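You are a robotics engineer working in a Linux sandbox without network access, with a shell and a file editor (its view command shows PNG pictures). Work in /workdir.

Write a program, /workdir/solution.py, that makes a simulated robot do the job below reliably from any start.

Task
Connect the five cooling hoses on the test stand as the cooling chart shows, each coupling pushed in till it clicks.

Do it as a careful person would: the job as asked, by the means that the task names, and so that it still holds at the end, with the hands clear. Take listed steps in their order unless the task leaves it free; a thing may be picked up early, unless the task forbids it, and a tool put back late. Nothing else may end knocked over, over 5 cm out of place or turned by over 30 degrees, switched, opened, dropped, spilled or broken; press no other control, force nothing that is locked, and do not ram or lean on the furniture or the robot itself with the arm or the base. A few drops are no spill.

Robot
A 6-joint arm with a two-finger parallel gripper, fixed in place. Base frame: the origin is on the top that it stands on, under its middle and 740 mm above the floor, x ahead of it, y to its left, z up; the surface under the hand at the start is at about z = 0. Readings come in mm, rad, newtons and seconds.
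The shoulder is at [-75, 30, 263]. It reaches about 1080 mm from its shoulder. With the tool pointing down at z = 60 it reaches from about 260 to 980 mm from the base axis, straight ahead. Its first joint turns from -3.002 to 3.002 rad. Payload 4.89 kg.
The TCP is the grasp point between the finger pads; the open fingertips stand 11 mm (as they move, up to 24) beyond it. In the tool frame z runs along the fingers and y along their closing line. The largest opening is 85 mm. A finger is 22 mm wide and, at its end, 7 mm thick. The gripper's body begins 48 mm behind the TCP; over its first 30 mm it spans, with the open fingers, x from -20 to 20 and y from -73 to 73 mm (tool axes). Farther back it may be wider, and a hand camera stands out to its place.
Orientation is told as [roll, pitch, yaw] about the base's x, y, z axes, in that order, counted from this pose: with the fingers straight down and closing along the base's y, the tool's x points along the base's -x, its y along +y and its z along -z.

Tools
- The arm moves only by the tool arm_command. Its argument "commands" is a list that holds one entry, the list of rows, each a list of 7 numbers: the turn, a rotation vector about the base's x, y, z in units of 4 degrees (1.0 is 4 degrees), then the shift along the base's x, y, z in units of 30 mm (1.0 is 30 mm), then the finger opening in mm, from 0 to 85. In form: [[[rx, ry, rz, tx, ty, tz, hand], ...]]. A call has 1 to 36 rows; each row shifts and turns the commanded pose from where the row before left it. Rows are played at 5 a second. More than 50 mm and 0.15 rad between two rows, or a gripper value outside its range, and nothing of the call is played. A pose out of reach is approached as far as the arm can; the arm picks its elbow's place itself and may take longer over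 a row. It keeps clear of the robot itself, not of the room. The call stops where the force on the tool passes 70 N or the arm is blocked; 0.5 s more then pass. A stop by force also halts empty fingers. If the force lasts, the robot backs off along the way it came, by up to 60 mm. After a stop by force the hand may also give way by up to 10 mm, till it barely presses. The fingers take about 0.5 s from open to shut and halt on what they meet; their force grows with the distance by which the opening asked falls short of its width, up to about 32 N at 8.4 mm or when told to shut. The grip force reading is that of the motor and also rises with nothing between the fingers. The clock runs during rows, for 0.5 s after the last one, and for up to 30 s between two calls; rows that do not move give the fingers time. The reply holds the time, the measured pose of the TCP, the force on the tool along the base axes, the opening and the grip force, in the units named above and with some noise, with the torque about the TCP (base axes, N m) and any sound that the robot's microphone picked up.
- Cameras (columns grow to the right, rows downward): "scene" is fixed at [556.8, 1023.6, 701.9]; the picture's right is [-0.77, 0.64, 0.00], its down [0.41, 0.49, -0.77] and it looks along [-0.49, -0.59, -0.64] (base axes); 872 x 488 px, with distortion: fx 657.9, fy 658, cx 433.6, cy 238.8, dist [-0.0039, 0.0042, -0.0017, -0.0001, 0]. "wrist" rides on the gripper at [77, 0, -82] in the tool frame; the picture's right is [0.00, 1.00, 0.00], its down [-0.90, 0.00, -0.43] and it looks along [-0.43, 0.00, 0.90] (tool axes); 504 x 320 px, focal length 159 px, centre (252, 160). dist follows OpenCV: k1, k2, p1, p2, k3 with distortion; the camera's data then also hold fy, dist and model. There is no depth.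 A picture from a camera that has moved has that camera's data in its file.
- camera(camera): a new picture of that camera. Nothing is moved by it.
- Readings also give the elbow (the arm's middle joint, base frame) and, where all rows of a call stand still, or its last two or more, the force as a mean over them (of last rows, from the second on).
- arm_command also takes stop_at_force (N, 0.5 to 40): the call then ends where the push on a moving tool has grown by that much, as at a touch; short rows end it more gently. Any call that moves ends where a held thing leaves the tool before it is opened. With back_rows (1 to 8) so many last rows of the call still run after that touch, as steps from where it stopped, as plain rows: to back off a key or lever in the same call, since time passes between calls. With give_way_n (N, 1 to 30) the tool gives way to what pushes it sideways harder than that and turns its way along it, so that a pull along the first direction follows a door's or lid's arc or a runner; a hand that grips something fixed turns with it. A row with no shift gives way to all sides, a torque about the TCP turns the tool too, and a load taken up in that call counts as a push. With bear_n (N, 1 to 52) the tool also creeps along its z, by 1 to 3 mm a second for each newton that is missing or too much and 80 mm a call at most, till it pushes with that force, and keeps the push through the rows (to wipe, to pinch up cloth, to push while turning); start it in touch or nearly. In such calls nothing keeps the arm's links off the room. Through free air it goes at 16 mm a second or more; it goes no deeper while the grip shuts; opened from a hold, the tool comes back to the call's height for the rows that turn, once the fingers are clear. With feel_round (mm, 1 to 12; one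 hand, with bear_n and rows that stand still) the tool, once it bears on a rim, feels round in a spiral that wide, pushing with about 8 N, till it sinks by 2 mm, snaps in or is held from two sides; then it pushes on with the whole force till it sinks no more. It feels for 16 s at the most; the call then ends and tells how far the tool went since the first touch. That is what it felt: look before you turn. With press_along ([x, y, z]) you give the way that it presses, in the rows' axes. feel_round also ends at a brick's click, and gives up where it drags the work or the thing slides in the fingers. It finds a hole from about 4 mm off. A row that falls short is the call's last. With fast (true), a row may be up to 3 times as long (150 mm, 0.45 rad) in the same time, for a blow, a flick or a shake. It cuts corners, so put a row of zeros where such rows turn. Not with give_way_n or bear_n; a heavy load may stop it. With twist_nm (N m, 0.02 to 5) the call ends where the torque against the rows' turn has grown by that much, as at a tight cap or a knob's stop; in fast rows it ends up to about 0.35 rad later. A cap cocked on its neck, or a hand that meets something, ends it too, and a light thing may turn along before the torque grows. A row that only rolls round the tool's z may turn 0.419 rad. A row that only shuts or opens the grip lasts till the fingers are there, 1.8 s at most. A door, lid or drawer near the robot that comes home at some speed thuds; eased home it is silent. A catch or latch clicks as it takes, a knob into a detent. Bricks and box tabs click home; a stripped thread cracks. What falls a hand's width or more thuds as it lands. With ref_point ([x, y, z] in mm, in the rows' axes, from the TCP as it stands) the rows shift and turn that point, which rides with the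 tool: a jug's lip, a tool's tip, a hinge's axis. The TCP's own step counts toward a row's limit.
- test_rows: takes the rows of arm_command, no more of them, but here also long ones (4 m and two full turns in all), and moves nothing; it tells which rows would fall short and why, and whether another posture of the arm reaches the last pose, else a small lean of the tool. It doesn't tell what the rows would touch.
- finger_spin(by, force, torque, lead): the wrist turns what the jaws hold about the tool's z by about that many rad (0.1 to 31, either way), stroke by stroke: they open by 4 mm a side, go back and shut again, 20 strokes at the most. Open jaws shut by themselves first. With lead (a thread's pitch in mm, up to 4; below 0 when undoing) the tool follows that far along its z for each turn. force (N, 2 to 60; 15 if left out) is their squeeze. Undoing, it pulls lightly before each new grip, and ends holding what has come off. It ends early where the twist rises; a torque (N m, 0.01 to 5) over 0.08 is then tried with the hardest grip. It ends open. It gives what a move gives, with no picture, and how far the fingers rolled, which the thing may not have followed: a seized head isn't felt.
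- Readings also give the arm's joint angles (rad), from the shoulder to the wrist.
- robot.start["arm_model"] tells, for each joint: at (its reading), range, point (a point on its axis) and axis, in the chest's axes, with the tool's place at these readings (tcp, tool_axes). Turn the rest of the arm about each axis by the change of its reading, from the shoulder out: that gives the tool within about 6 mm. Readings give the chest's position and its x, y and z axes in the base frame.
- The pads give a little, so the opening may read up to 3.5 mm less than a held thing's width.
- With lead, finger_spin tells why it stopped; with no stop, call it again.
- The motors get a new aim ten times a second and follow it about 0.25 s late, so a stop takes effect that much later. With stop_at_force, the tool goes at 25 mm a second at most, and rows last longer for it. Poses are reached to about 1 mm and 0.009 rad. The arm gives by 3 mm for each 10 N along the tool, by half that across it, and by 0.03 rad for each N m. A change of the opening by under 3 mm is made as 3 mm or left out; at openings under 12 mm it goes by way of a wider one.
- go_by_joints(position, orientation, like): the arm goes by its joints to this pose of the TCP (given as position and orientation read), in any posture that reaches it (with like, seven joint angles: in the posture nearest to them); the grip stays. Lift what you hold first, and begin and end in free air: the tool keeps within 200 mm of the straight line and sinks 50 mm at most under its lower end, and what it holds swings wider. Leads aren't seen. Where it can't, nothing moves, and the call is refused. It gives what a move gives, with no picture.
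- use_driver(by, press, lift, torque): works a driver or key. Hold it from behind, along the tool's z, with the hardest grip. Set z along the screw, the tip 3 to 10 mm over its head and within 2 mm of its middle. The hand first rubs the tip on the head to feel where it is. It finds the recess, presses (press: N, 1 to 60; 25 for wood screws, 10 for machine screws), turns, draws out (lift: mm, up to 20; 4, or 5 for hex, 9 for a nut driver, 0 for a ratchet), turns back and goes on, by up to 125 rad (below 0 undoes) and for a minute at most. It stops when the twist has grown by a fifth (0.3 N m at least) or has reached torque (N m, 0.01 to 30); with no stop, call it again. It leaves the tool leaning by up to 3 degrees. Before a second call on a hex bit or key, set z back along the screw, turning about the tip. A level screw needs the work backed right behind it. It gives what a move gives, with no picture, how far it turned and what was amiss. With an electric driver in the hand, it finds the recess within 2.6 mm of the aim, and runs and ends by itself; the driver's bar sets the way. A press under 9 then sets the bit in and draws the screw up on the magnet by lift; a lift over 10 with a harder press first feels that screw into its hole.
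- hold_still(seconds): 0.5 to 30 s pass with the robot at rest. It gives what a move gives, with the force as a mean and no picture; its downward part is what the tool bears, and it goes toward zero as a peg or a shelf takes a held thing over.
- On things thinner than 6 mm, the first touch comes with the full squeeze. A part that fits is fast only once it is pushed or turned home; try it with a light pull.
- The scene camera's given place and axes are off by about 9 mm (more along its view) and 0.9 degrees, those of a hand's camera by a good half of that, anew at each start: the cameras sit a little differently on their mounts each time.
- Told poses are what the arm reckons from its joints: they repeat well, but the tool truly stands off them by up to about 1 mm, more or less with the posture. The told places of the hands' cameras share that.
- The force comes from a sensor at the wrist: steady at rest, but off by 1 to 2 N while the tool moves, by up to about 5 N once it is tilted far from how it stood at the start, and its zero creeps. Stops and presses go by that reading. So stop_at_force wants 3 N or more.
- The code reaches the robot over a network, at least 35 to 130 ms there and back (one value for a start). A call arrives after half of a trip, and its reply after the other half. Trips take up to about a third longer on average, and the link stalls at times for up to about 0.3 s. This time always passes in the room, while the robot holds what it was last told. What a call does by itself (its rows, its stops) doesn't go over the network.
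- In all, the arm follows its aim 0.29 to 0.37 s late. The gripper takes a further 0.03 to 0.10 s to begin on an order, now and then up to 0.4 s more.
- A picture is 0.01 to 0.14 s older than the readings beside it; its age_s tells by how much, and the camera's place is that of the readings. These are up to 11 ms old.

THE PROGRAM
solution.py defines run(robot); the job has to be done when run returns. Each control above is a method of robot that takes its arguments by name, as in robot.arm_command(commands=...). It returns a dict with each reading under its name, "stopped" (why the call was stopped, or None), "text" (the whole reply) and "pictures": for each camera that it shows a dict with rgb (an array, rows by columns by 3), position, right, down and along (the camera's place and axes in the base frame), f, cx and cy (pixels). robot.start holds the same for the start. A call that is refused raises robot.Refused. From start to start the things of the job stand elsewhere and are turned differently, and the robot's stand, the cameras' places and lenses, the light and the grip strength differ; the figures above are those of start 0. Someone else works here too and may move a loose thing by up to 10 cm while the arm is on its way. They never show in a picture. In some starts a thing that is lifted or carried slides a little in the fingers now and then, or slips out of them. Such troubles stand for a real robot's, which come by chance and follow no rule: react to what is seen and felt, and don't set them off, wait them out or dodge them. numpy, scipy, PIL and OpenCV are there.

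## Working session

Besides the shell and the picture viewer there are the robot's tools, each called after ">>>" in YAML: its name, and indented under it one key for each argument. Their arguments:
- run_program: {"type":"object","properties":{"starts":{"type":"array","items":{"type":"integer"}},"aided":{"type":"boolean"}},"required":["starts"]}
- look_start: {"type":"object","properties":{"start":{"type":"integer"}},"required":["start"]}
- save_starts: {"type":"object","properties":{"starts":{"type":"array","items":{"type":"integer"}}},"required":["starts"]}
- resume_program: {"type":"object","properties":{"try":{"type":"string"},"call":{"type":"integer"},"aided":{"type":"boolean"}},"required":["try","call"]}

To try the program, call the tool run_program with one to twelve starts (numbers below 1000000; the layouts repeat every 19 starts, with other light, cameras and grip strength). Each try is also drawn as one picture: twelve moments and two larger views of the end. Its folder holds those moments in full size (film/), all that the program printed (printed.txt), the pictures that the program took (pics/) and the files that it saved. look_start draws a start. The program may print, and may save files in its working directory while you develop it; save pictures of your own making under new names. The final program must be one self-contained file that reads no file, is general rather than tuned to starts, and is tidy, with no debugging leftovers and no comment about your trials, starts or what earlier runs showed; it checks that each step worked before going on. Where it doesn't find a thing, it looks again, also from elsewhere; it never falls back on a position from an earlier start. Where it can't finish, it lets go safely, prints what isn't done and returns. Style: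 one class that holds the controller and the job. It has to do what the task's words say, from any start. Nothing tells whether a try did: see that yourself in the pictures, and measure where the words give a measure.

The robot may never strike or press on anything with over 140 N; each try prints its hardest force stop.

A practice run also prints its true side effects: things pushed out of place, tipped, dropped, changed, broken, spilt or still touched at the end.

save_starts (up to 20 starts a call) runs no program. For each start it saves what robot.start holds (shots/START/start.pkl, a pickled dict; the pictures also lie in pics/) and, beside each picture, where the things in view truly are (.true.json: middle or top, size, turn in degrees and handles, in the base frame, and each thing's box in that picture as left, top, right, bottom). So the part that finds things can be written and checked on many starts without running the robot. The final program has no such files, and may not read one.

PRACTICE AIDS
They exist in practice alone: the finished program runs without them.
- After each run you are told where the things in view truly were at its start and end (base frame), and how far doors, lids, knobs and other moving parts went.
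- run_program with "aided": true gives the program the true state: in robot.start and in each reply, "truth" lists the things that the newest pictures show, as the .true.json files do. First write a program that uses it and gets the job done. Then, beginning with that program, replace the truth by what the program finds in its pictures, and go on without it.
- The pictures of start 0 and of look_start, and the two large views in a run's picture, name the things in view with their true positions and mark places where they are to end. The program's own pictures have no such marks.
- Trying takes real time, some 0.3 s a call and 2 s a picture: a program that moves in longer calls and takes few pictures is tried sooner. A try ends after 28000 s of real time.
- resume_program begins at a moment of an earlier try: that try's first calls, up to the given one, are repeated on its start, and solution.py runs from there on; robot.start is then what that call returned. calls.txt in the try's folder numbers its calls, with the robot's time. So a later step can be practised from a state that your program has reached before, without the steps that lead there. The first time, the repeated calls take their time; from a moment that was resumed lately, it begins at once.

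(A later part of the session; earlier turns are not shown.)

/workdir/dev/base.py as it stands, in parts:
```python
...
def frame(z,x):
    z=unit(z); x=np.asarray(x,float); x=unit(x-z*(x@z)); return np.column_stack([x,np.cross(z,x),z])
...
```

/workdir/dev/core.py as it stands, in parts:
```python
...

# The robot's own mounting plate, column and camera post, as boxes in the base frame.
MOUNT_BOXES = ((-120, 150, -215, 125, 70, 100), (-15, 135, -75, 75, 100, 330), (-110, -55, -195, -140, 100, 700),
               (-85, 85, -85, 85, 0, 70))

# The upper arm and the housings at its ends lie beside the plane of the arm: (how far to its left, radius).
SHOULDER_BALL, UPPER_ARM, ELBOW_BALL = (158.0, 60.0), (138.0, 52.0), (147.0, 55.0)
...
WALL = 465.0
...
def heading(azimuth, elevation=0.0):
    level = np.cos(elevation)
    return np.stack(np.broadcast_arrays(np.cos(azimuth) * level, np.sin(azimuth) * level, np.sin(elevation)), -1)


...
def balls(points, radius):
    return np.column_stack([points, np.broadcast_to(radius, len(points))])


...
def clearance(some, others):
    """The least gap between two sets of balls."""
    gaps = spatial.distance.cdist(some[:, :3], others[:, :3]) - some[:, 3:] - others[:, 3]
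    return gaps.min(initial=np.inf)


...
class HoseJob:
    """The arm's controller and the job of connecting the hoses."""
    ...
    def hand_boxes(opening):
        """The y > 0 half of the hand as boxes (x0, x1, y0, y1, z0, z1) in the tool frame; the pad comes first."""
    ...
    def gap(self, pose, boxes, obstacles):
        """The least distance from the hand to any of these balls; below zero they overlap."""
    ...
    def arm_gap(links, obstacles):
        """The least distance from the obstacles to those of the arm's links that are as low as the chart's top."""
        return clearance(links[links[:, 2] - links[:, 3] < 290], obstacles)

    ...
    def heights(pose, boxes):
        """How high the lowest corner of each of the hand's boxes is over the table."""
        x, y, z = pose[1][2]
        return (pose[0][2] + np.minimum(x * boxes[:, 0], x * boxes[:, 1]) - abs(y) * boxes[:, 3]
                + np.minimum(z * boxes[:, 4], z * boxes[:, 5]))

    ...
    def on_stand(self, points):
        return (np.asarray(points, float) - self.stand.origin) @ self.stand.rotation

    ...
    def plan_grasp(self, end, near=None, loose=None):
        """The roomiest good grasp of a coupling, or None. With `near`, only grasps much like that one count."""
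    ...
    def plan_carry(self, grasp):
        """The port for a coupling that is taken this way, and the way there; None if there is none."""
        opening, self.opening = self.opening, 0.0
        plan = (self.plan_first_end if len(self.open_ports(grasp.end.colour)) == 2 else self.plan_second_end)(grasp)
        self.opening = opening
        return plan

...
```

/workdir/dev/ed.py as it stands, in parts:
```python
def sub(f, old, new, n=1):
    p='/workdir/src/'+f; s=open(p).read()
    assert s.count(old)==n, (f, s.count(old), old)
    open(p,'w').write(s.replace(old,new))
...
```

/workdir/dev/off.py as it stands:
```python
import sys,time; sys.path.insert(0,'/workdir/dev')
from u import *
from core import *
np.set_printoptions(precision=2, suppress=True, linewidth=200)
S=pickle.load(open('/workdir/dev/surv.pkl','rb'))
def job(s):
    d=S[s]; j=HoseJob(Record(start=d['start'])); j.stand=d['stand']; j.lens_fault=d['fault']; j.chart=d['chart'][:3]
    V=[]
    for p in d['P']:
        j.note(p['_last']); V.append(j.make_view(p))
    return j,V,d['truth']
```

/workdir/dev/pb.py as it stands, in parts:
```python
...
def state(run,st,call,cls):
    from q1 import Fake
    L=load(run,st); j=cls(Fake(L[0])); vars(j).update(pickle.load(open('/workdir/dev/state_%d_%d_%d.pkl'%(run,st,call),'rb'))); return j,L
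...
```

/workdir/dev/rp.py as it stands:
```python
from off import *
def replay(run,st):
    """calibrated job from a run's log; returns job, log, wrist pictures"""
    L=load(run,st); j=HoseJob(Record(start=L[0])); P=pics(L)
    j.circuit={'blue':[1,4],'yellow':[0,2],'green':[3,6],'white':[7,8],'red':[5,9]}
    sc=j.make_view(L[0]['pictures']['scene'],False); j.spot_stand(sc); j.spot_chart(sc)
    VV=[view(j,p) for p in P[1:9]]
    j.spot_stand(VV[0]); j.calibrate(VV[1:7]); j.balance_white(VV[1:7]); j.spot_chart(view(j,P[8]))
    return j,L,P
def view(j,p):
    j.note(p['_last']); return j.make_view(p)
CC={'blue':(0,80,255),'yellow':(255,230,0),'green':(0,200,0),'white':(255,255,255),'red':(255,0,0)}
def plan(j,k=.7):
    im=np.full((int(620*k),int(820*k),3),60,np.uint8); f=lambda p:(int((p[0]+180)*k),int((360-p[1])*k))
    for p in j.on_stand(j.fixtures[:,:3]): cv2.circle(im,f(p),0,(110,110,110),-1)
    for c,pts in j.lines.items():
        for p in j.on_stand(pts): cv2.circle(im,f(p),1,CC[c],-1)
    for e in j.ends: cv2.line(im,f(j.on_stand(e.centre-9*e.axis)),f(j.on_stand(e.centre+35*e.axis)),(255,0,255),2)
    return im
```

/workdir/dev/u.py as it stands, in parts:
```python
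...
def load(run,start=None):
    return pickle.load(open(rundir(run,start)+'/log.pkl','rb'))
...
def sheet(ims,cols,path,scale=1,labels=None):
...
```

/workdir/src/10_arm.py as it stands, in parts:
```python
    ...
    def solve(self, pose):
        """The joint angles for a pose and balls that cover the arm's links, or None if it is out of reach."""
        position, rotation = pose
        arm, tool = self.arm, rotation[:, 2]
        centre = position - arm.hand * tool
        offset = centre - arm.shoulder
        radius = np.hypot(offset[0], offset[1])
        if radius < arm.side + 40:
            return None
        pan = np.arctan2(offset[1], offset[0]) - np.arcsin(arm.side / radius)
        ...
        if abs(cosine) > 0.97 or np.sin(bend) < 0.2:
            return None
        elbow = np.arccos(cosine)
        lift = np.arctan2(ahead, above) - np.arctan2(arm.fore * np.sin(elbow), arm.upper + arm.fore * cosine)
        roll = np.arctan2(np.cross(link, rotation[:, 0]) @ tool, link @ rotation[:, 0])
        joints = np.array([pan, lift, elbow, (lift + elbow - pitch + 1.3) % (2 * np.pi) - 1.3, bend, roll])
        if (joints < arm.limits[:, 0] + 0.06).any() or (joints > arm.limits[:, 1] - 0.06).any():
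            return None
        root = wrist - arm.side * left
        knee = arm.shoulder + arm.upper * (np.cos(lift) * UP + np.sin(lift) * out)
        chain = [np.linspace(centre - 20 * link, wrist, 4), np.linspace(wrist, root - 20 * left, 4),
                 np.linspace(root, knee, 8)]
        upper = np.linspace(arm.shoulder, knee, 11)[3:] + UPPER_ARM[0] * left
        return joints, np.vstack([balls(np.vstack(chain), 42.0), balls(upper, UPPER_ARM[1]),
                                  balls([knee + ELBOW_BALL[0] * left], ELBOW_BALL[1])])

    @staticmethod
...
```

```bash
cd /workdir; export PYTHONPATH=dev:$PYTHONPATH; cat > dev/body2.py <<'E'
from u import *
from core import *
np.set_printoptions(precision=2, suppress=True, linewidth=200)
D=pickle.load(open('dev/body.pkl','rb'))
B=[d for d in D if d['bad']]; G=[d for d in D if not d['bad']]
L=load(13,41); j=HoseJob(Record(start=L[0]))
rng=np.random.default_rng(0)
for i in sorted(rng.choice(len(B),70,replace=False)):
    d=B[i]; print(d['run'],d['st'],d['n'],d['q'],d['p'].round(),d['R'][:,2],d['short'],d['w'])
E
python3 dev/body2.py
```

```text
13 38 84 [1.35 0.5  1.63 0.71 2.66 0.91] [236. 412. 311.] [ 0.76 -0.65 -0.07] 7.0 0.0
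13 38 85 [1.35 0.48 1.61 0.68 2.66 0.91] [236. 412. 326.] [ 0.76 -0.65 -0.07] 6.0 0.0
13 38 87 [1.36 0.52 1.61 0.57 2.68 1.  ] [234. 411. 323.] [ 0.78 -0.62 -0.01] 18.0 0.0
13 38 90 [1.35 0.55 1.68 0.77 2.7  1.06] [240. 412. 274.] [ 0.79 -0.61 -0.05] 21.0 0.0
13 38 92 [1.35 0.47 1.64 0.7  2.69 1.02] [240. 413. 326.] [ 0.78 -0.62 -0.07] 6.0 0.0
13 38 96 [1.37 0.53 1.6  0.46 2.7  1.07] [232. 410. 332.] [ 0.8  -0.6   0.04] 27.0 0.0
13 38 99 [1.34 0.53 1.7  0.94 2.66 0.95] [242. 413. 263.] [ 0.76 -0.64 -0.13] 10.0 0.0
13 38 101 [1.36 0.53 1.61 0.45 2.74 1.21] [237. 411. 332.] [ 0.82 -0.57  0.05] 12.0 0.0
13 38 154 [1.32 0.51 1.58 0.67 2.71 0.88] [256. 428. 326.] [ 0.78 -0.62 -0.06] 21.0 0.0
13 38 158 [1.31 0.42 1.67 0.99 2.7  0.75] [264. 429. 320.] [ 0.77 -0.61 -0.19] 7.0 0.0
13 38 163 [1.31 0.48 1.69 1.01 2.71 0.79] [263. 429. 286.] [ 0.78 -0.6  -0.17] 18.0 0.0
13 38 593 [1.34 0.44 1.42 0.27 2.74 1.01] [254. 427. 436.] [ 0.8  -0.59  0.01] 26.0 0.0
13 38 601 [1.31 0.37 1.6  0.84 2.71 0.77] [264. 429. 375.] [ 0.78 -0.6  -0.18] 23.0 0.0
13 38 643 [1.31 0.48 1.29 0.08 2.78 1.07] [276. 444. 474.] [ 0.81 -0.58  0.04] 39.0 0.0
13 38 648 [1.29 0.42 1.52 0.72 2.77 0.82] [286. 446. 385.] [ 0.8  -0.59 -0.12] 36.0 0.0
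13 38 811 [1.27 0.46 1.48 0.46 2.81 1.04] [292. 434. 396.] [ 0.81 -0.59 -0.03] 55.0 0.0
13 38 861 [ 2.23  0.36  2.03  1.94  2.16 -0.86] [-199.  333.  150.] [ 0.66  0.06 -0.75] 19.0 85.0
13 38 869 [ 2.23  0.14  1.85  1.54  2.16 -0.86] [-199.  333.  300.] [ 0.66  0.06 -0.75] 36.0 85.0
13 38 876 [ 2.2   0.49  1.9   1.88  2.22 -0.86] [-202.  379.  134.] [ 0.72  0.04 -0.7 ] 7.0 85.0
13 38 1108 [1.29 0.41 1.41 0.52 2.74 0.77] [281. 442. 435.] [ 0.78 -0.61 -0.1 ] 28.0 0.0
13 38 1123 [1.29 0.43 1.58 0.74 2.82 0.82] [285. 443. 364.] [ 0.83 -0.55 -0.09] 35.0 0.0
13 38 2629 [ 2.11 -0.07  2.13  1.45  2.   -0.54] [-108.  218.  266.] [ 0.63 -0.23 -0.74] 71.0 0.0
13 38 4689 [1.3  0.42 1.51 0.52 2.84 0.93] [284. 443. 402.] [ 0.84 -0.54 -0.05] 47.0 0.0
13 38 4710 [ 1.01 -0.33  2.47  2.14  1.82 -0.  ] [153. 288. 221.] [ 0.21 -0.13 -0.97] 22.0 85.0
13 38 4886 [1.21 0.38 1.5  1.01 2.71 0.59] [322. 454. 394.] [ 0.74 -0.62 -0.27] 9.0 0.0
13 38 4889 [1.22 0.39 1.48 0.9  2.74 0.65] [321. 453. 402.] [ 0.76 -0.62 -0.22] 15.0 0.0
13 38 4891 [1.24 0.45 1.31 0.45 2.77 0.8 ] [312. 452. 453.] [ 0.77 -0.63 -0.1 ] 25.0 0.0
13 38 4893 [1.23 0.44 1.51 0.85 2.78 0.75] [319. 453. 374.] [ 0.78 -0.61 -0.16] 35.0 0.0
13 38 7688 [1.25 0.42 1.35 0.67 2.73 0.62] [307. 461. 440.] [ 0.76 -0.63 -0.18] 9.0 0.0
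13 38 7695 [1.27 0.49 1.35 0.2  2.89 1.12] [306. 459. 438.] [ 0.85 -0.52  0.02] 40.0 0.0
13 38 7696 [1.25 0.43 1.32 0.54 2.76 0.7 ] [306. 461. 452.] [ 0.77 -0.62 -0.13] 17.0 0.0
13 38 7697 [1.24 0.4  1.57 1.09 2.74 0.51] [313. 463. 366.] [ 0.77 -0.58 -0.25] 10.0 0.0
13 38 11957 [ 2.04 -0.02  2.35  1.76  2.05 -0.61] [-70. 204. 183.] [ 0.63 -0.22 -0.75] 16.0 0.0
11 0 211 [1.23 0.53 1.59 0.92 2.78 0.69] [314. 446. 303.] [ 0.77 -0.62 -0.13] 28.0 0.0
11 0 215 [1.24 0.52 1.56 0.8  2.8  0.74] [314. 445. 324.] [ 0.78 -0.61 -0.1 ] 23.0 0.0
11 0 239 [ 1.25  0.68  1.44 -0.2   2.85  1.59] [305. 429. 362.] [ 0.84 -0.5   0.19] 24.0 0.0
11 0 436 [1.45 1.15 0.55 0.21 2.53 0.84] [202. 633. 271.] [ 0.74 -0.67 -0.04] 6.0 0.0
11 0 446 [1.47 1.2  0.61 0.06 2.68 1.12] [211. 643. 249.] [ 0.85 -0.53  0.07] 8.0 0.0
11 6 52 [1.48 0.99 0.56 0.21 2.4  0.73] [163. 605. 368.] [ 0.67 -0.72 -0.15] 17.0 0.0
11 6 63 [1.25 0.55 1.5  0.58 2.84 0.84] [311. 454. 338.] [ 0.81 -0.58 -0.03] 20.0 0.0
11 6 229 [ 1.46 -0.23  2.29  1.8   1.84  1.57] [ 22. 291. 241.] [ 0.24 -0.27 -0.93] 17.0 0.0
11 6 238 [ 1.5  -0.22  2.29  1.8   1.83  1.72] [  7. 290. 238.] [ 0.23 -0.27 -0.93] 19.0 0.0
11 6 239 [ 1.38 -0.26  2.16  1.66  1.87  1.18] [ 55. 310. 300.] [ 0.25 -0.27 -0.93] 19.0 0.0
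11 6 241 [ 1.35 -0.27  1.95  1.46  1.89  0.94] [ 72. 329. 380.] [ 0.26 -0.27 -0.93] 15.0 0.0
11 6 253 [ 1.44 -0.22  1.71  1.24  1.86  1.12] [ 42. 345. 460.] [ 0.25 -0.27 -0.93] 4.0 0.0
11 6 283 [ 2.22  0.4   1.96  1.93  2.16 -0.88] [-214.  357.  150.] [ 0.65  0.06 -0.76] 19.0 85.0
11 6 288 [ 2.23  0.14  1.85  1.55  2.16 -0.87] [-199.  335.  300.] [ 0.66  0.06 -0.75] 36.0 85.0
11 6 295 [ 2.2   0.49  1.9   1.89  2.22 -0.86] [-202.  381.  135.] [ 0.71  0.04 -0.7 ] 8.0 85.0
11 6 299 [ 2.2   0.35  1.83  1.68  2.22 -0.86] [-202.  381.  220.] [ 0.71  0.04 -0.7 ] 4.0 85.0
11 6 355 [ 1.57 -0.21  2.47  1.92  1.88 -1.97] [ -1. 232. 179.] [ 0.3  -0.32 -0.9 ] 13.0 0.0
11 6 928 [ 1.67 -0.24  2.46  1.93  1.76  2.61] [-53. 227. 181.] [ 0.21 -0.27 -0.94] 39.0 85.0
11 6 1121 [ 2.22  0.9   1.43  1.25  2.17 -0.29] [-235.  389.   76.] [ 0.89 -0.24 -0.39] 18.0 85.0
11 6 1138 [ 2.24  0.67  1.33  1.12  2.1  -0.38] [-274.  400.  221.] [ 0.81 -0.21 -0.54] 22.0 85.0
11 6 1141 [ 2.2   0.47  1.33  0.93  2.13 -0.41] [-226.  387.  345.] [ 0.81 -0.21 -0.54] 32.0 85.0
11 6 1152 [ 2.2   0.58  1.73  1.38  2.14 -0.34] [-188.  335.  150.] [ 0.84 -0.23 -0.5 ] 23.0 45.0
11 6 1153 [ 2.17  0.91  1.15  0.97  2.03 -0.22] [-263.  428.  150.] [ 0.81 -0.41 -0.42] 7.0 45.0
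13 51 318 [-1.85  0.01  2.43  2.29  1.17  0.93] [ 191. -372.  152.] [ 0.41  0.03 -0.91] 12.0 85.0
13 51 323 [-1.87 -0.19  2.39  2.11  1.17  0.99] [ 187. -370.  220.] [ 0.4  -0.04 -0.92] 3.0 85.0
13 42 417 [-1.55  0.69  2.01  1.3   1.55  0.  ] [ 202. -215.   95.] [ 0.    0.98 -0.17] 9.0 0.0
13 56 456 [-1.63  0.76  1.98  1.24  1.5   0.01] [ 199. -221.   93.] [ 0.14  0.99 -0.07] 13.0 0.0
12 23 153 [-1.63  0.76  1.98  1.24  1.5   0.01] [ 198. -220.   94.] [ 0.14  0.99 -0.07] 14.0 0.0
10 0 337 [ 2.21  0.31  1.9   1.67  2.24 -0.84] [-186.  359.  220.] [ 0.73  0.05 -0.68] 6.0 85.0
10 0 342 [ 2.2   0.2   1.58  1.28  2.22 -0.87] [-202.  381.  380.] [ 0.71  0.04 -0.7 ] 12.0 85.0
10 0 344 [ 2.2   0.18  1.4   1.08  2.22 -0.87] [-202.  381.  460.] [ 0.71  0.04 -0.7 ] 16.0 85.0
10 0 732 [ 2.21  0.31  1.89  1.67  2.24 -0.84] [-186.  359.  220.] [ 0.74  0.04 -0.68] 6.0 85.0
10 0 733 [ 2.2   0.35  1.83  1.68  2.22 -0.86] [-202.  380.  220.] [ 0.71  0.04 -0.7 ] 4.0 85.0
10 0 737 [ 2.2   0.2   1.58  1.28  2.22 -0.86] [-202.  380.  380.] [ 0.71  0.04 -0.7 ] 11.0 85.0
10 0 755 [ 0.82 -0.37  2.23  1.81  1.66  2.93] [188. 302. 300.] [ 0.03 -0.1  -0.99] 61.0 85.0
10 0 832 [ 1.28 -0.31  2.04  1.84  1.45 -1.94] [ 14. 414. 380.] [-0.09  0.14 -0.99] 25.0 45.0
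10 0 1330 [ 2.11 -0.01  2.19  1.58  2.01 -0.55] [-109.  219.  225.] [ 0.63 -0.23 -0.74] 30.0 0.0
```

```bash
cd /workdir; export PYTHONPATH=dev:$PYTHONPATH; cat > dev/body2.py <<'E'
from u import *
from core import *
np.set_printoptions(precision=2, suppress=True, linewidth=200)
D=pickle.load(open('dev/body.pkl','rb'))
L=load(13,41); j=HoseJob(Record(start=L[0]))
bad=np.array([d['bad'] for d in D]); Q=np.array([d['q'] for d in D])
def boxd(b,box):
    return (np.linalg.norm(b[:,:3]-np.clip(b[:,:3],box[::2],box[1::2]),axis=1)-b[:,3])
post=np.array(MOUNT_BOXES[2],float)
F={}
F['post']=np.array([boxd(d['links'],post).min() for d in D])
F['pan']=-Q[:,0]; F['bend']=-Q[:,4]
F['handmount']=np.array([j.gap((d['p'],d['R']),j.hand_boxes(max(d['w'],16)),j.mount) for d in D])
F['linkmount']=np.array([clearance(d['links'][:12],j.mount) for d in D])
for k,f in F.items():
    print(k,'good lowest',np.sort(f[~bad])[[0,3,10,30,100,300]],'bad',np.percentile(f[bad],[5,25,50,75]))
import matplotlib; matplotlib.use('Agg'); import matplotlib.pyplot as plt
fig,ax=plt.subplots(2,2,figsize=(14,10))
for a,(x,y) in zip(ax.ravel(),((0,1),(4,5),(4,3),(2,3))):
    a.scatter(Q[~bad,x],Q[~bad,y],2,'g'); a.scatter(Q[bad,x],Q[bad,y],6,'r'); a.set_title('%d %d'%(x,y))
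plt.tight_layout(); plt.savefig('v/a.png',dpi=80)
E
python3 dev/body2.py
```

```text
post good lowest [-8.14 -3.64  0.91  6.65 25.59 38.28] bad [ -9.35  27.22 118.41 180.38]
pan good lowest [-2.2  -2.2  -2.18 -2.16 -2.15 -2.07] bad [-2.23 -2.2  -1.34 -1.26]
bend good lowest [-2.81 -2.8  -2.72 -2.66 -2.62 -2.51] bad [-2.84 -2.74 -2.24 -2.13]
handmount good lowest [ 4.29  6.06  8.18 16.04 25.   25.  ] bad [25. 25. 25. 25.]
linkmount good lowest [-22.07 -17.23 -12.91  -7.33  12.42  45.32] bad [130.29 229.6  307.86 335.77]Traceback (most recent call last):
  File "/workdir/dev/body2.py", line 17, in <module>
    import matplotlib; matplotlib.use('Agg'); import matplotlib.pyplot as plt
    ^^^^^^^^^^^^^^^^^
ModuleNotFoundError: No module named 'matplotlib'
```

View /workdir/v/a.png

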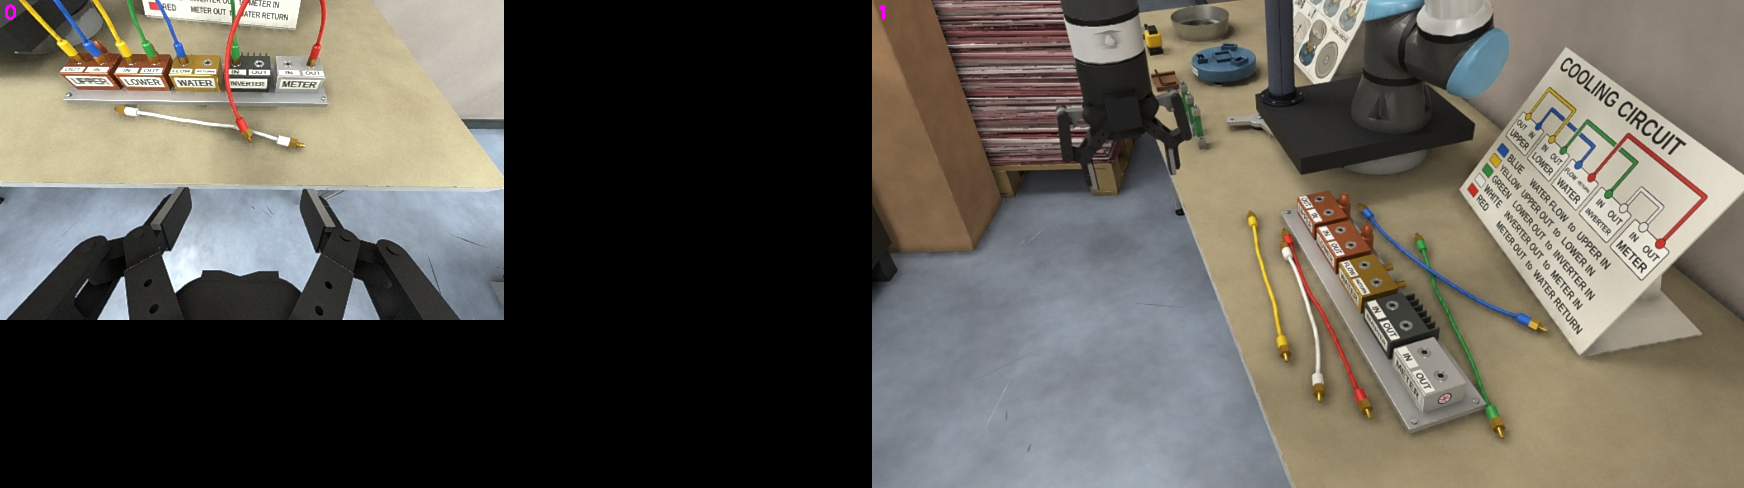

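```bash
cd /workdir; export PYTHONPATH=dev:$PYTHONPATH; python3 - <<'E'
s=open('dev/body2.py').read()
s=s[:s.index('import matplotlib')]+'''
def sc(x,y,name):
    im=np.full((400,500,3),255,np.uint8); x0,x1,y0,y1=x.min(),x.max(),y.min(),y.max()
    f=lambda a,b:(int(30+(a-x0)/(x1-x0)*450),int(370-(b-y0)/(y1-y0)*350))
    for a,b in zip(x[~bad],y[~bad]): cv2.circle(im,f(a,b),1,(0,160,0),-1)
    for a,b in zip(x[bad],y[bad]): cv2.circle(im,f(a,b),2,(255,0,0),-1)
    cv2.putText(im,'%s x %.2f..%.2f y %.2f..%.2f'%(name,x0,x1,y0,y1),(30,392),0,.5,(0,0,0),1); return im
# hand against forearm
F['fore']=np.array([j.gap((d['p'],d['R']),j.hand_boxes(max(d['w'],16)),d['links'][8:16]-(0,0,0,-100))+100 for d in D])
print('fore',np.sort(F['fore'][~bad])[[0,3,10,30,100,300]],np.sort(F['fore'][bad&(Q[:,4]>2.35)])[::15])
sheet([sc(Q[:,0],Q[:,1],'pan lift'),sc(Q[:,4],Q[:,3],'bend nod'),sc(Q[:,4],Q[:,5],'bend roll'),sc(Q[:,4],F['fore'],'bend fore')],2,'v/body.png')
'''
open('dev/body2.py','w').write(s)
E
python3 dev/body2.py | tail -2
```

```text
linkmount good lowest [-22.07 -17.23 -12.91  -7.33  12.42  45.32] bad [130.29 229.6  307.86 335.77]
fore [-26.65 -23.06 -18.18 -12.91  -7.03   0.19] [-9.04  4.81 13.1  15.3  16.68 18.24 19.34 20.27 21.74 23.57 24.53 25.48 27.3  28.52 31.  ]
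```

View /workdir/v/body.png

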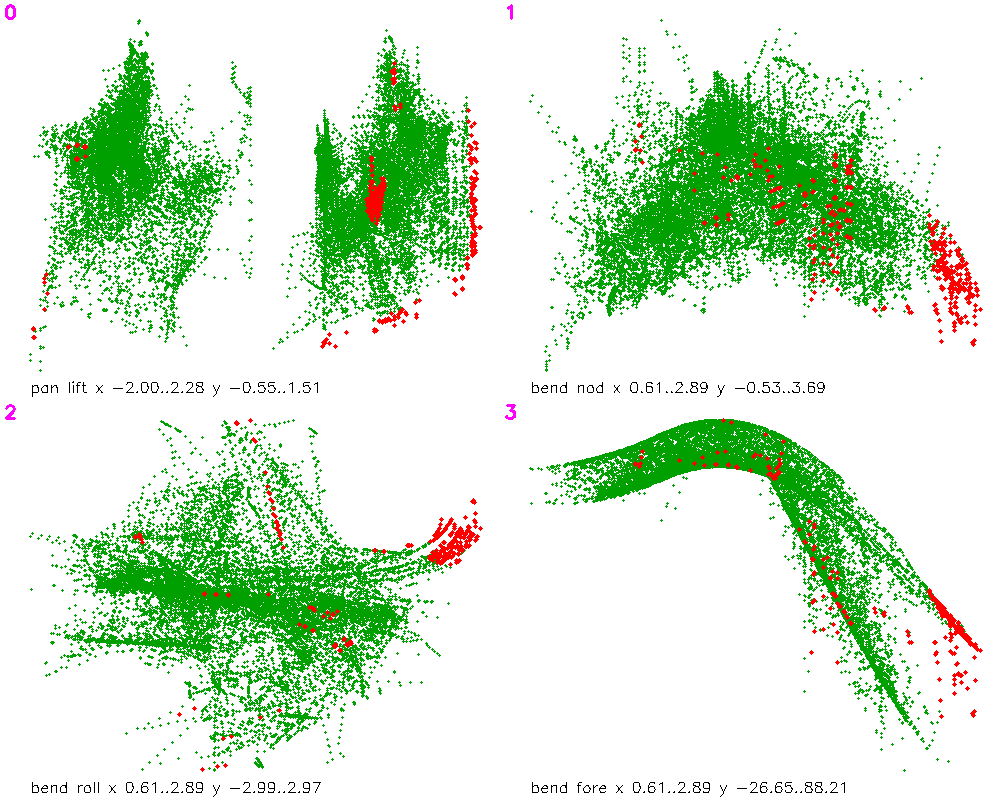

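```bash
cd /workdir; export PYTHONPATH=dev:$PYTHONPATH; (timeout 500 python3 dev/pb.py 13 38 44 160 > v/pb.txt 2>&1 &) ; python3 - <<'E'
from u import *
from core import *
np.set_printoptions(precision=2, suppress=True, linewidth=200)
D=pickle.load(open('dev/body.pkl','rb'))
L=load(13,41); j=HoseJob(Record(start=L[0]))
bad=np.array([d['bad'] for d in D]); Q=np.array([d['q'] for d in D])
# post as a vertical line
best=[]
S=np.array([60.,0,263])
sel=(Q[:,4]<2.35)&((Q[:,0]>1.9)|(Q[:,1]<0.1))
idx=np.flatnonzero(sel)
def rad(d,c):
    pan=d['q'][0]; sh=np.r_[S+158*heading(pan+np.pi/2),60]
    b=np.vstack([d['links'][8:],sh]); r=np.hypot(b[:,0]-c[0],b[:,1]-c[1])-b[:,3]
    return r[:8].min(), r[8:16].min(), r[16], r[17]
R=np.array([rad(D[i],(-82,-167)) for i in idx]); b=bad[idx]
for k,n in enumerate(('fore','upper','elbow','shoulder')): print(n,'good',np.sort(R[~b,k])[[0,1,3,10,30]])
for i in np.flatnonzero(b)[::4]: print(D[idx[i]]['q'][:3],R[i],D[idx[i]]['short'])
w=(Q[:,4]>2.3)&(Q[:,0]<2.1)
for lo in np.arange(2.3,2.9,.05):
    m=w&(Q[:,4]>lo)&(Q[:,4]<lo+.05)&(Q[:,5]>0.3)
    print('%.2f'%lo,'good',(m&~bad).sum(),np.sort(Q[m&~bad,3])[:3],'bad',(m&bad).sum(),np.sort(Q[m&bad,3])[-3:])
E
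```

```text
fore good [43.52 43.61 45.34 49.05 53.78]
upper good [42.92 43.83 44.88 52.28 53.99]
elbow good [40.17 41.04 42.76 50.68 58.17]
shoulder good [15.06 15.39 15.43 18.06 19.93]
[2.23 0.45 2.05] [272.7   74.   184.88  11.96] 22.0
[2.23 0.36 2.03] [248.    65.81 151.43  11.96] 19.0
[2.23 0.28 1.91] [226.58  58.85 120.27  12.49] 13.0
[2.23 0.18 1.8 ] [204.64  50.52  84.34  12.49] 29.0
[2.21 0.51 1.93] [292.67  83.38 211.27  14.79] 9.0
[2.21 0.45 1.91] [274.91  77.58 188.58  14.79] 8.0
[2.21 0.34 1.85] [243.86  67.07 146.53  14.79] 5.0
[2.21 0.24 1.75] [219.54  58.26 110.22  14.79] 6.0
[ 2.11 -0.    2.2 ] [177.07  46.73  37.61  26.09] 26.0
[2.23 0.28 1.91] [226.4   58.87 120.03  12.59] 15.0
[2.11 0.   2.2 ] [177.33  47.01  38.23  26.1 ] 25.0
[ 1.01 -0.33  2.47] [ 43.4   80.51  84.83 190.97] 22.0
[ 0.85 -0.34  2.49] [ 35.   108.82 113.78 212.14] 9.0
[ 2.04 -0.1   2.3 ] [164.32  23.85  13.38  35.13] 55.0
[ 1.43 -0.25  2.15] [ 98.91  29.1   28.87 129.67] 21.0
[ 1.4  -0.26  1.74] [ 95.81  32.95  33.16 134.15] 19.0
[ 1.46 -0.25  2.14] [102.23  24.09  23.31 124.37] 26.0
[ 1.43 -0.26  1.74] [ 98.14  27.26  27.06 129.43] 25.0
[ 1.38 -0.25  1.94] [ 95.17  38.24  38.65 137.37] 13.0
[2.23 0.45 2.05] [272.86  74.57 185.17  12.32] 22.0
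[2.22 0.29 1.89] [230.36  60.6  126.08  12.79] 15.0
[2.22 0.14 1.63] [196.65  47.51  69.76  12.79] 36.0
[2.2  0.49 1.9 ] [287.15  82.36 204.45  15.43] 8.0
[2.2  0.35 1.83] [248.5   69.4  153.25  15.43] 4.0
[2.2  0.2  1.58] [210.41  55.37  95.61  15.43] 12.0
[ 1.47 -0.29  2.5 ] [ 95.99  11.02  10.66 124.19] 21.0
[ 1.67 -0.15  2.52] [139.27  39.49  34.98  92.14] 6.0
[2.2  0.83 1.26] [381.18 112.34 316.62  15.7 ] 10.0
[2.2 0.7 1.1] [346.3  101.49 276.34  15.7 ] 7.0
[2.2  0.68 0.71] [343.09 100.49 272.58  15.7 ] 7.0
[2.24 0.75 1.39] [354.95  98.95 285.5   11.05] 23.0
[2.24 0.61 1.23] [314.69  86.5  237.58  11.05] 20.0
[2.24 0.58 0.86] [306.54  83.94 227.59  11.05] 20.0
[2.17 0.91 1.15] [405.31 123.4  344.5   19.15] 7.0
[2.19 0.7  1.12] [347.61 103.01 278.11  16.77] 19.0
[2.18 0.72 0.67] [356.67 107.06 288.92  17.96] 7.0
[-1.97 -0.31  2.55] [ 31.25 268.76 343.55 246.62] 11.0
[-1.96 -0.36  2.51] [ 32.02 274.   361.79 247.05] 8.0
[2.23 0.4  1.96] [260.14  70.67 168.39  12.75] 19.0
[2.23 0.2  1.78] [208.08  52.11  90.46  12.75] 27.0
[2.16 0.11 1.47] [193.81  51.68  68.58  20.12] 6.0
[2.2  0.35 1.83] [248.5   69.24 153.26  15.39] 4.0
[2.2  0.2  1.58] [210.46  55.24  95.73  15.39] 12.0
[2.23 0.24 1.96] [218.46  55.69 107.47  12.29] 19.0
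[2.16 0.07 1.72] [187.32  48.44  55.68  20.12] 13.0
[2.21 0.31 1.89] [237.6   64.73 137.49  14.64] 6.0
[2.21 0.15 1.65] [199.96  50.29  76.99  14.64] 24.0
[ 0.8  -0.39  2.24] [ 18.38 110.86 116.29 218.26] 68.0
[ 0.8  -0.39  2.22] [ 15.71 109.89 115.37 218.26] 77.0
[ 1.28 -0.32  1.84] [ 67.68  31.36  34.11 153.09] 29.0
[ 2.11 -0.01  2.19] [176.27  44.75  35.48  25.84] 30.0
2.30 good 70 [0.27 0.28 0.28] bad 0 []
2.35 good 64 [0.12 0.13 0.23] bad 2 [0.18 0.2 ]
2.40 good 64 [0.23 0.27 0.44] bad 3 [0.21 0.21 0.23]
2.45 good 64 [0.35 0.37 0.37] bad 0 []
2.50 good 59 [0.22 0.32 0.33] bad 4 [0.17 0.21 0.23]
2.55 good 39 [0.58 0.59 0.63] bad 0 []
2.60 good 63 [0.41 0.52 0.57] bad 7 [1.19 1.22 1.33]
2.65 good 27 [0.6  0.69 0.7 ] bad 45 [1.19 1.23 1.26]
2.70 good 6 [1.05 1.06 1.09] bad 52 [1.11 1.12 1.18]
2.75 good 2 [0.85 0.94] bad 53 [0.92 0.93 1.  ]
2.80 good 3 [0.73 0.79 0.86] bad 33 [0.75 0.78 0.82]
2.85 good 0 [] bad 15 [0.43 0.45 0.52]
2.90 good 0 [] bad 0 []
```

```bash
cd /workdir; export PYTHONPATH=dev:$PYTHONPATH; python3 - <<'E'
from ed import *
sub('00_head.py','''# The robot's own mounting plate, column and camera post, as boxes in the base frame.
MOUNT_BOXES = ((-120, 150, -215, 125, 70, 100), (-15, 135, -75, 75, 100, 330), (-110, -55, -195, -140, 100, 700),
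               (-85, 85, -85, 85, 0, 70))
''','''# The robot's own mounting plate, column and camera post, as boxes in the base frame, and where the post stands.
MOUNT_BOXES = ((-120, 150, -215, 125, 70, 100), (-15, 135, -75, 75, 100, 330), (-110, -55, -195, -140, 100, 700),
               (-85, 85, -85, 85, 0, 70))
POST = (-82.0, -167.0)
''')
sub('10_arm.py','''        root = wrist - arm.side * left
''','''        if bend > (2.62 if joints[3] > 0.3 else 2.35):
            return None
        root = wrist - arm.side * left
''')
sub('10_arm.py','''        return joints, np.vstack([balls(np.vstack(chain), 42.0), balls(upper, UPPER_ARM[1]),
                                  balls([knee + ELBOW_BALL[0] * left], ELBOW_BALL[1])])
''','''        links = np.vstack([balls(np.vstack(chain), 42.0), balls(upper, UPPER_ARM[1]),
                           balls([knee + ELBOW_BALL[0] * left], ELBOW_BALL[1])])
        if ((np.linalg.norm(links[:, :2] - POST, axis=1) < links[:, 3] + 50).any()
                or np.linalg.norm((arm.shoulder + SHOULDER_BALL[0] * left)[:2] - POST) < SHOULDER_BALL[1] + 20):
            return None
        return joints, links
''')
sub('10_arm.py','''        """The joint angles for a pose and balls that cover the arm's links, or None if it is out of reach."""''',
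'''        """The joint angles for a pose and balls that cover the links; None if out of reach or if it meets itself."""''')
E
./build.sh; cat v/pb.txt; ls dev/state*; python3 - <<'E'
from u import *
from core import *
D=pickle.load(open('dev/body.pkl','rb'))
L=load(13,41); j=HoseJob(Record(start=L[0]))
from collections import Counter
print(Counter((d['bad'],j.solve((d['p'],d['R'])) is not None) for d in D))
E
```

```text
dev/state_12_32_4.pkl
dev/state_12_32_504.pkl
dev/state_12_33_363.pkl
dev/state_12_33_365.pkl
dev/state_12_36_16.pkl
dev/state_12_36_507.pkl
dev/state_13_38_44.pkl
Counter({(False, True): 22902, (True, False): 412, (False, False): 196, (True, True): 25})
```

View /workdir/runs/013_start44/film.png

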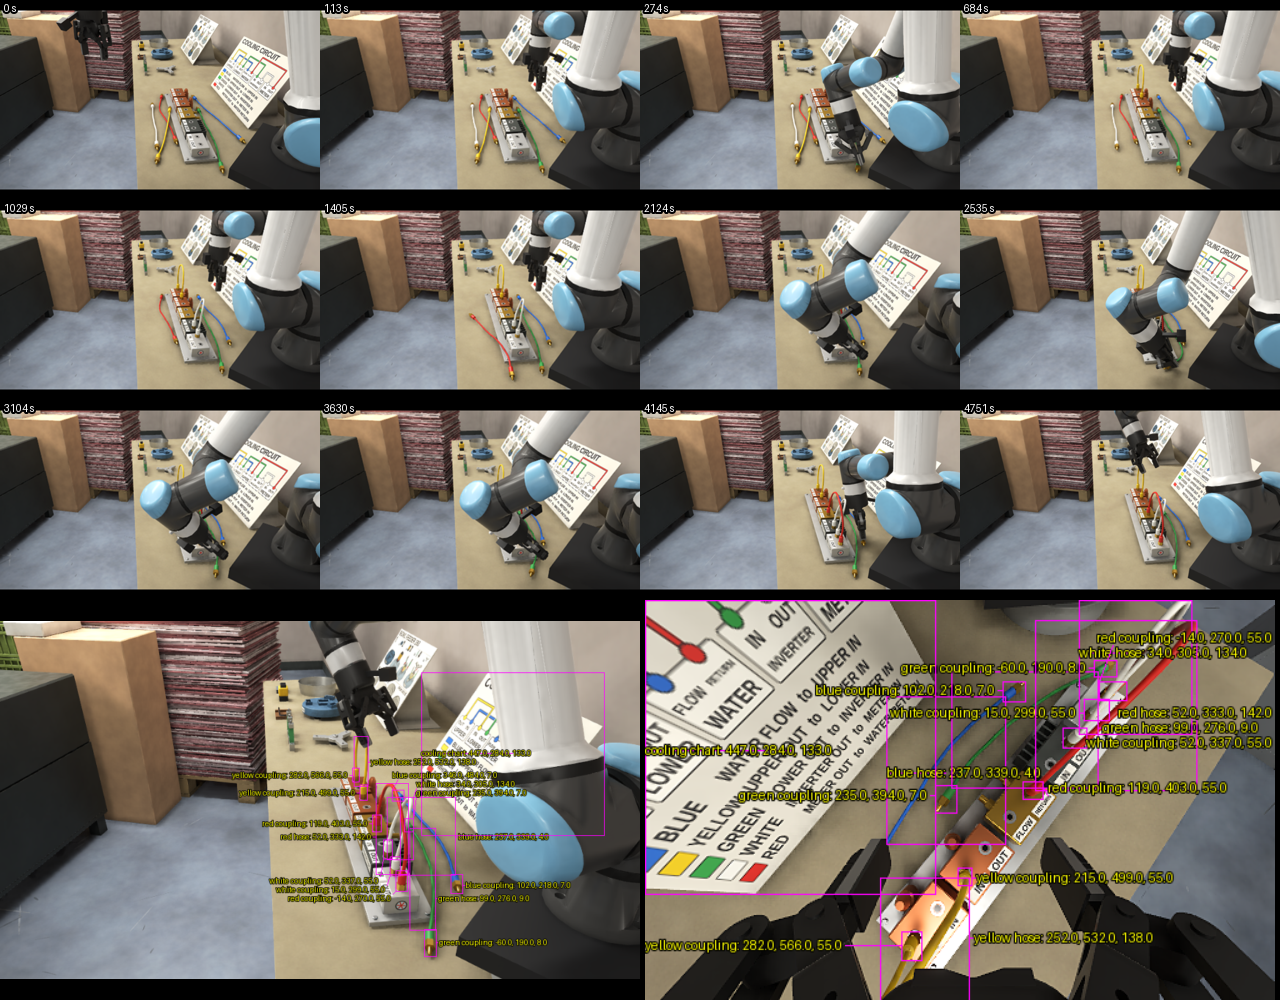

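```bash
cd /workdir; export PYTHONPATH=dev:$PYTHONPATH; cat > dev/why.py <<'E'
from core import *
import sys
from collections import Counter
def why_not(self,poses,margin=8.0,floor=25.0,obstacles=None,opening=None,arm_margin=6.0):
    obstacles = self.obstacles() if obstacles is None else obstacles
    opening = max(self.opening, 16.0) if opening is None else opening
    boxes, before = self.hand_boxes(opening), None
    for k,pose in enumerate(poses):
        at='@%d/%d'%(k,len(poses))
        posture = self.solve(pose)
        if posture is None: return 'ik'+at
        if (before is not None and np.abs(posture[0] - before).max() > 0.6): return 'jump'+at
        before, links = posture
        if not self.pan_range[0] < before[0] < self.pan_range[1]: return 'pan'+at
        if self.heights(pose, boxes).min() < floor: return 'floor'+at
        _, t, z = self.on_stand(links[:, :3]).T
        if (t + links[:, 3]).max() > WALL - 8: return 'wall'+at
        if (z - links[:, 3] < np.where(t > self.edge - 45, 18, 0)).any(): return 'linkfloor'+at
        low=np.flatnonzero(z - links[:, 3] < 290)
        if self.arm_gap(links,obstacles)<min(margin+2,arm_margin):
            c=[clearance(links[[i]],obstacles) for i in low]; return 'link%d'%(low[np.argmin(c)])+at
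        if self.gap(pose, boxes, obstacles) < margin: return 'hand'+at
    return 'ok'
def spy(j):
    """counts the verdicts of passable by calling line"""
    C=Counter()
    def p(*a,**k):
        r=why_not(j,*a,**k); f=sys._getframe(1); C[(f.f_code.co_name,f.f_lineno,r.split('@')[0])]+=1; return r=='ok'
    j.passable=p; return C
E
cat > dev/q6.py <<'E'
from rp import *
from pb import state
from why import *
for call in (44,160):
    j,L=state(13,38,call,HoseJob)
    print('shoulder',j.on_stand(j.arm.shoulder),'edge',j.edge)
    for end in j.ends:
        if end.colour not in('blue','green'): continue
        t0=time.time(); C=spy(j); g=j.plan_grasp(end); C.clear()
        p=g and j.plan_carry(g)
        print(end.colour,j.on_stand(end.centre).round(),(end.axis@j.stand.rotation),g and (round(g.cost,1),j.solve(g.pose)[0]),bool(p),round(time.time()-t0,1),dict(C))
E
cat v/pb.txt; python3 dev/q6.py
```

```text
shoulder [556.59 242.9  263.  ] edge -236Traceback (most recent call last):
  File "/workdir/dev/q6.py", line 5, in <module>
    j,L=state(13,38,call,HoseJob)
        ~~~~~^^^^^^^^^^^^^^^^^^^^
  File "/workdir/dev/pb.py", line 22, in state
    L=load(run,st); j=cls(Fake(L[0])); vars(j).update(pickle.load(open('/workdir/dev/state_%d_%d_%d.pkl'%(run,st,call),'rb'))); return j,L
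                                                                  ~~~~^^^^^^^^^^^^^^^^^^^^^^^^^^^^^^^^^^^^^^^^^^^^^^^^^^^^^^
FileNotFoundError: [Errno 2] No such file or directory: '/workdir/dev/state_13_38_160.pkl'
```

```bash
cd /workdir; export PYTHONPATH=dev:$PYTHONPATH; pgrep -af pb.py; cat v/pb.txt; sed -n 25,60p runs/013_start38/calls.txt | tr '\n' ';'; sleep 60;  cat v/pb.txt; ls dev/state*
```

```text
6432 timeout 500 python3 dev/pb.py 13 38 44 160
25 34.8 s camera;26 35.7 s test_rows;27 36.8 s arm_command;28 36.9 s camera;29 37.7 s test_rows;30 40.4 s arm_command;31 40.5 s camera;32 40.7 s test_rows;33 43.0 s arm_command;34 43.1 s camera;35 46.3 s test_rows;36 48.7 s arm_command;37 48.8 s camera;38 49.0 s test_rows;39 51.9 s arm_command;40 52.0 s camera;41 52.1 s test_rows;42 54.4 s arm_command;43 54.5 s camera;44 54.6 s test_rows;45 56.5 s arm_command;46 56.6 s camera;47 70.1 s test_rows;48 70.4 s test_rows;49 71.3 s test_rows;50 73.8 s test_rows;51 74.1 s test_rows;52 81.4 s test_rows;53 81.5 s test_rows;54 86.5 s test_rows;55 89.0 s arm_command;56 90.1 s arm_command;57 92.6 s arm_command;58 95.9 s arm_command;59 96.0 s camera;60 97.4 s arm_command;saved
dev/state_12_32_4.pkl
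dev/state_12_32_504.pkl
dev/state_12_33_363.pkl
dev/state_12_33_365.pkl
dev/state_12_36_16.pkl
dev/state_12_36_507.pkl
dev/state_13_38_160.pkl
dev/state_13_38_44.pkl
```

```bash
cd /workdir; export PYTHONPATH=dev:$PYTHONPATH; timeout 200 python3 dev/pb.py 13 38 47;  sed -i 's/(44,160)/(47,160)/' dev/q6.py; python3 dev/q6.py; grep -n "def plan_first_end" -A32 dev/core.py | grep -n passable | cut -c1-150
```

```text
saved
shoulder [556.59 242.9  263.  ] edge -216.0
green [134. 161.   7.] [-0.87  0.5  -0.01] None False 0.6 {}
green [453.  72.   7.] [ 1.    0.07 -0.01] None False 0.3 {}
blue [30. 77.  7.] [-1.   -0.07 -0.02] (np.float64(8.6), array([ 0.85,  0.62,  2.21,  3.09,  1.57, -0.01])) False 1.3 {('side_for', 1420, 'ok'): 1, ('plan_first_end', 1477, 'ok'): 1, ('plan_first_end', 1481, 'ik'): 15, ('plan_first_end', 1477, 'ik'): 6, ('plan_first_end', 1477, 'link16'): 8}
blue [358. 156.   7.] [ 0.97  0.25 -0.02] None False 0.2 {}
shoulder [556.59 242.9  263.  ] edge -216.0
green [ 79. 119.   7.] [-0.98  0.19 -0.01] (np.float64(1.1), array([0.81, 0.54, 2.21, 2.79, 1.66, 0.21])) False 0.5 {('side_for', 1420, 'ok'): 1, ('plan_first_end', 1477, 'link16'): 9, ('plan_first_end', 1477, 'ik'): 6}
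green [414.  72.   8.] [ 1.   -0.09 -0.04] None False 0.4 {}
blue [25. 76.  7.] [-0.99 -0.11 -0.02] None False 1.0 {}
blue [353. 153.   7.] [ 0.93  0.38 -0.01] None False 0.2 {}
19:1477-                if not self.passable(self.polyline([raised_to(landed, landed[0][2] + 40), landed, before]), 4.0, 15.0, solids):
23:1481-                    if not self.passable(hung[:1], 4.0, 15.0, obstacles):
28:1486-                    if (self.passable(over + down, 4.0, 15.0, solids) and self.passable(high, 0.0, 15.0, obstacles)
```

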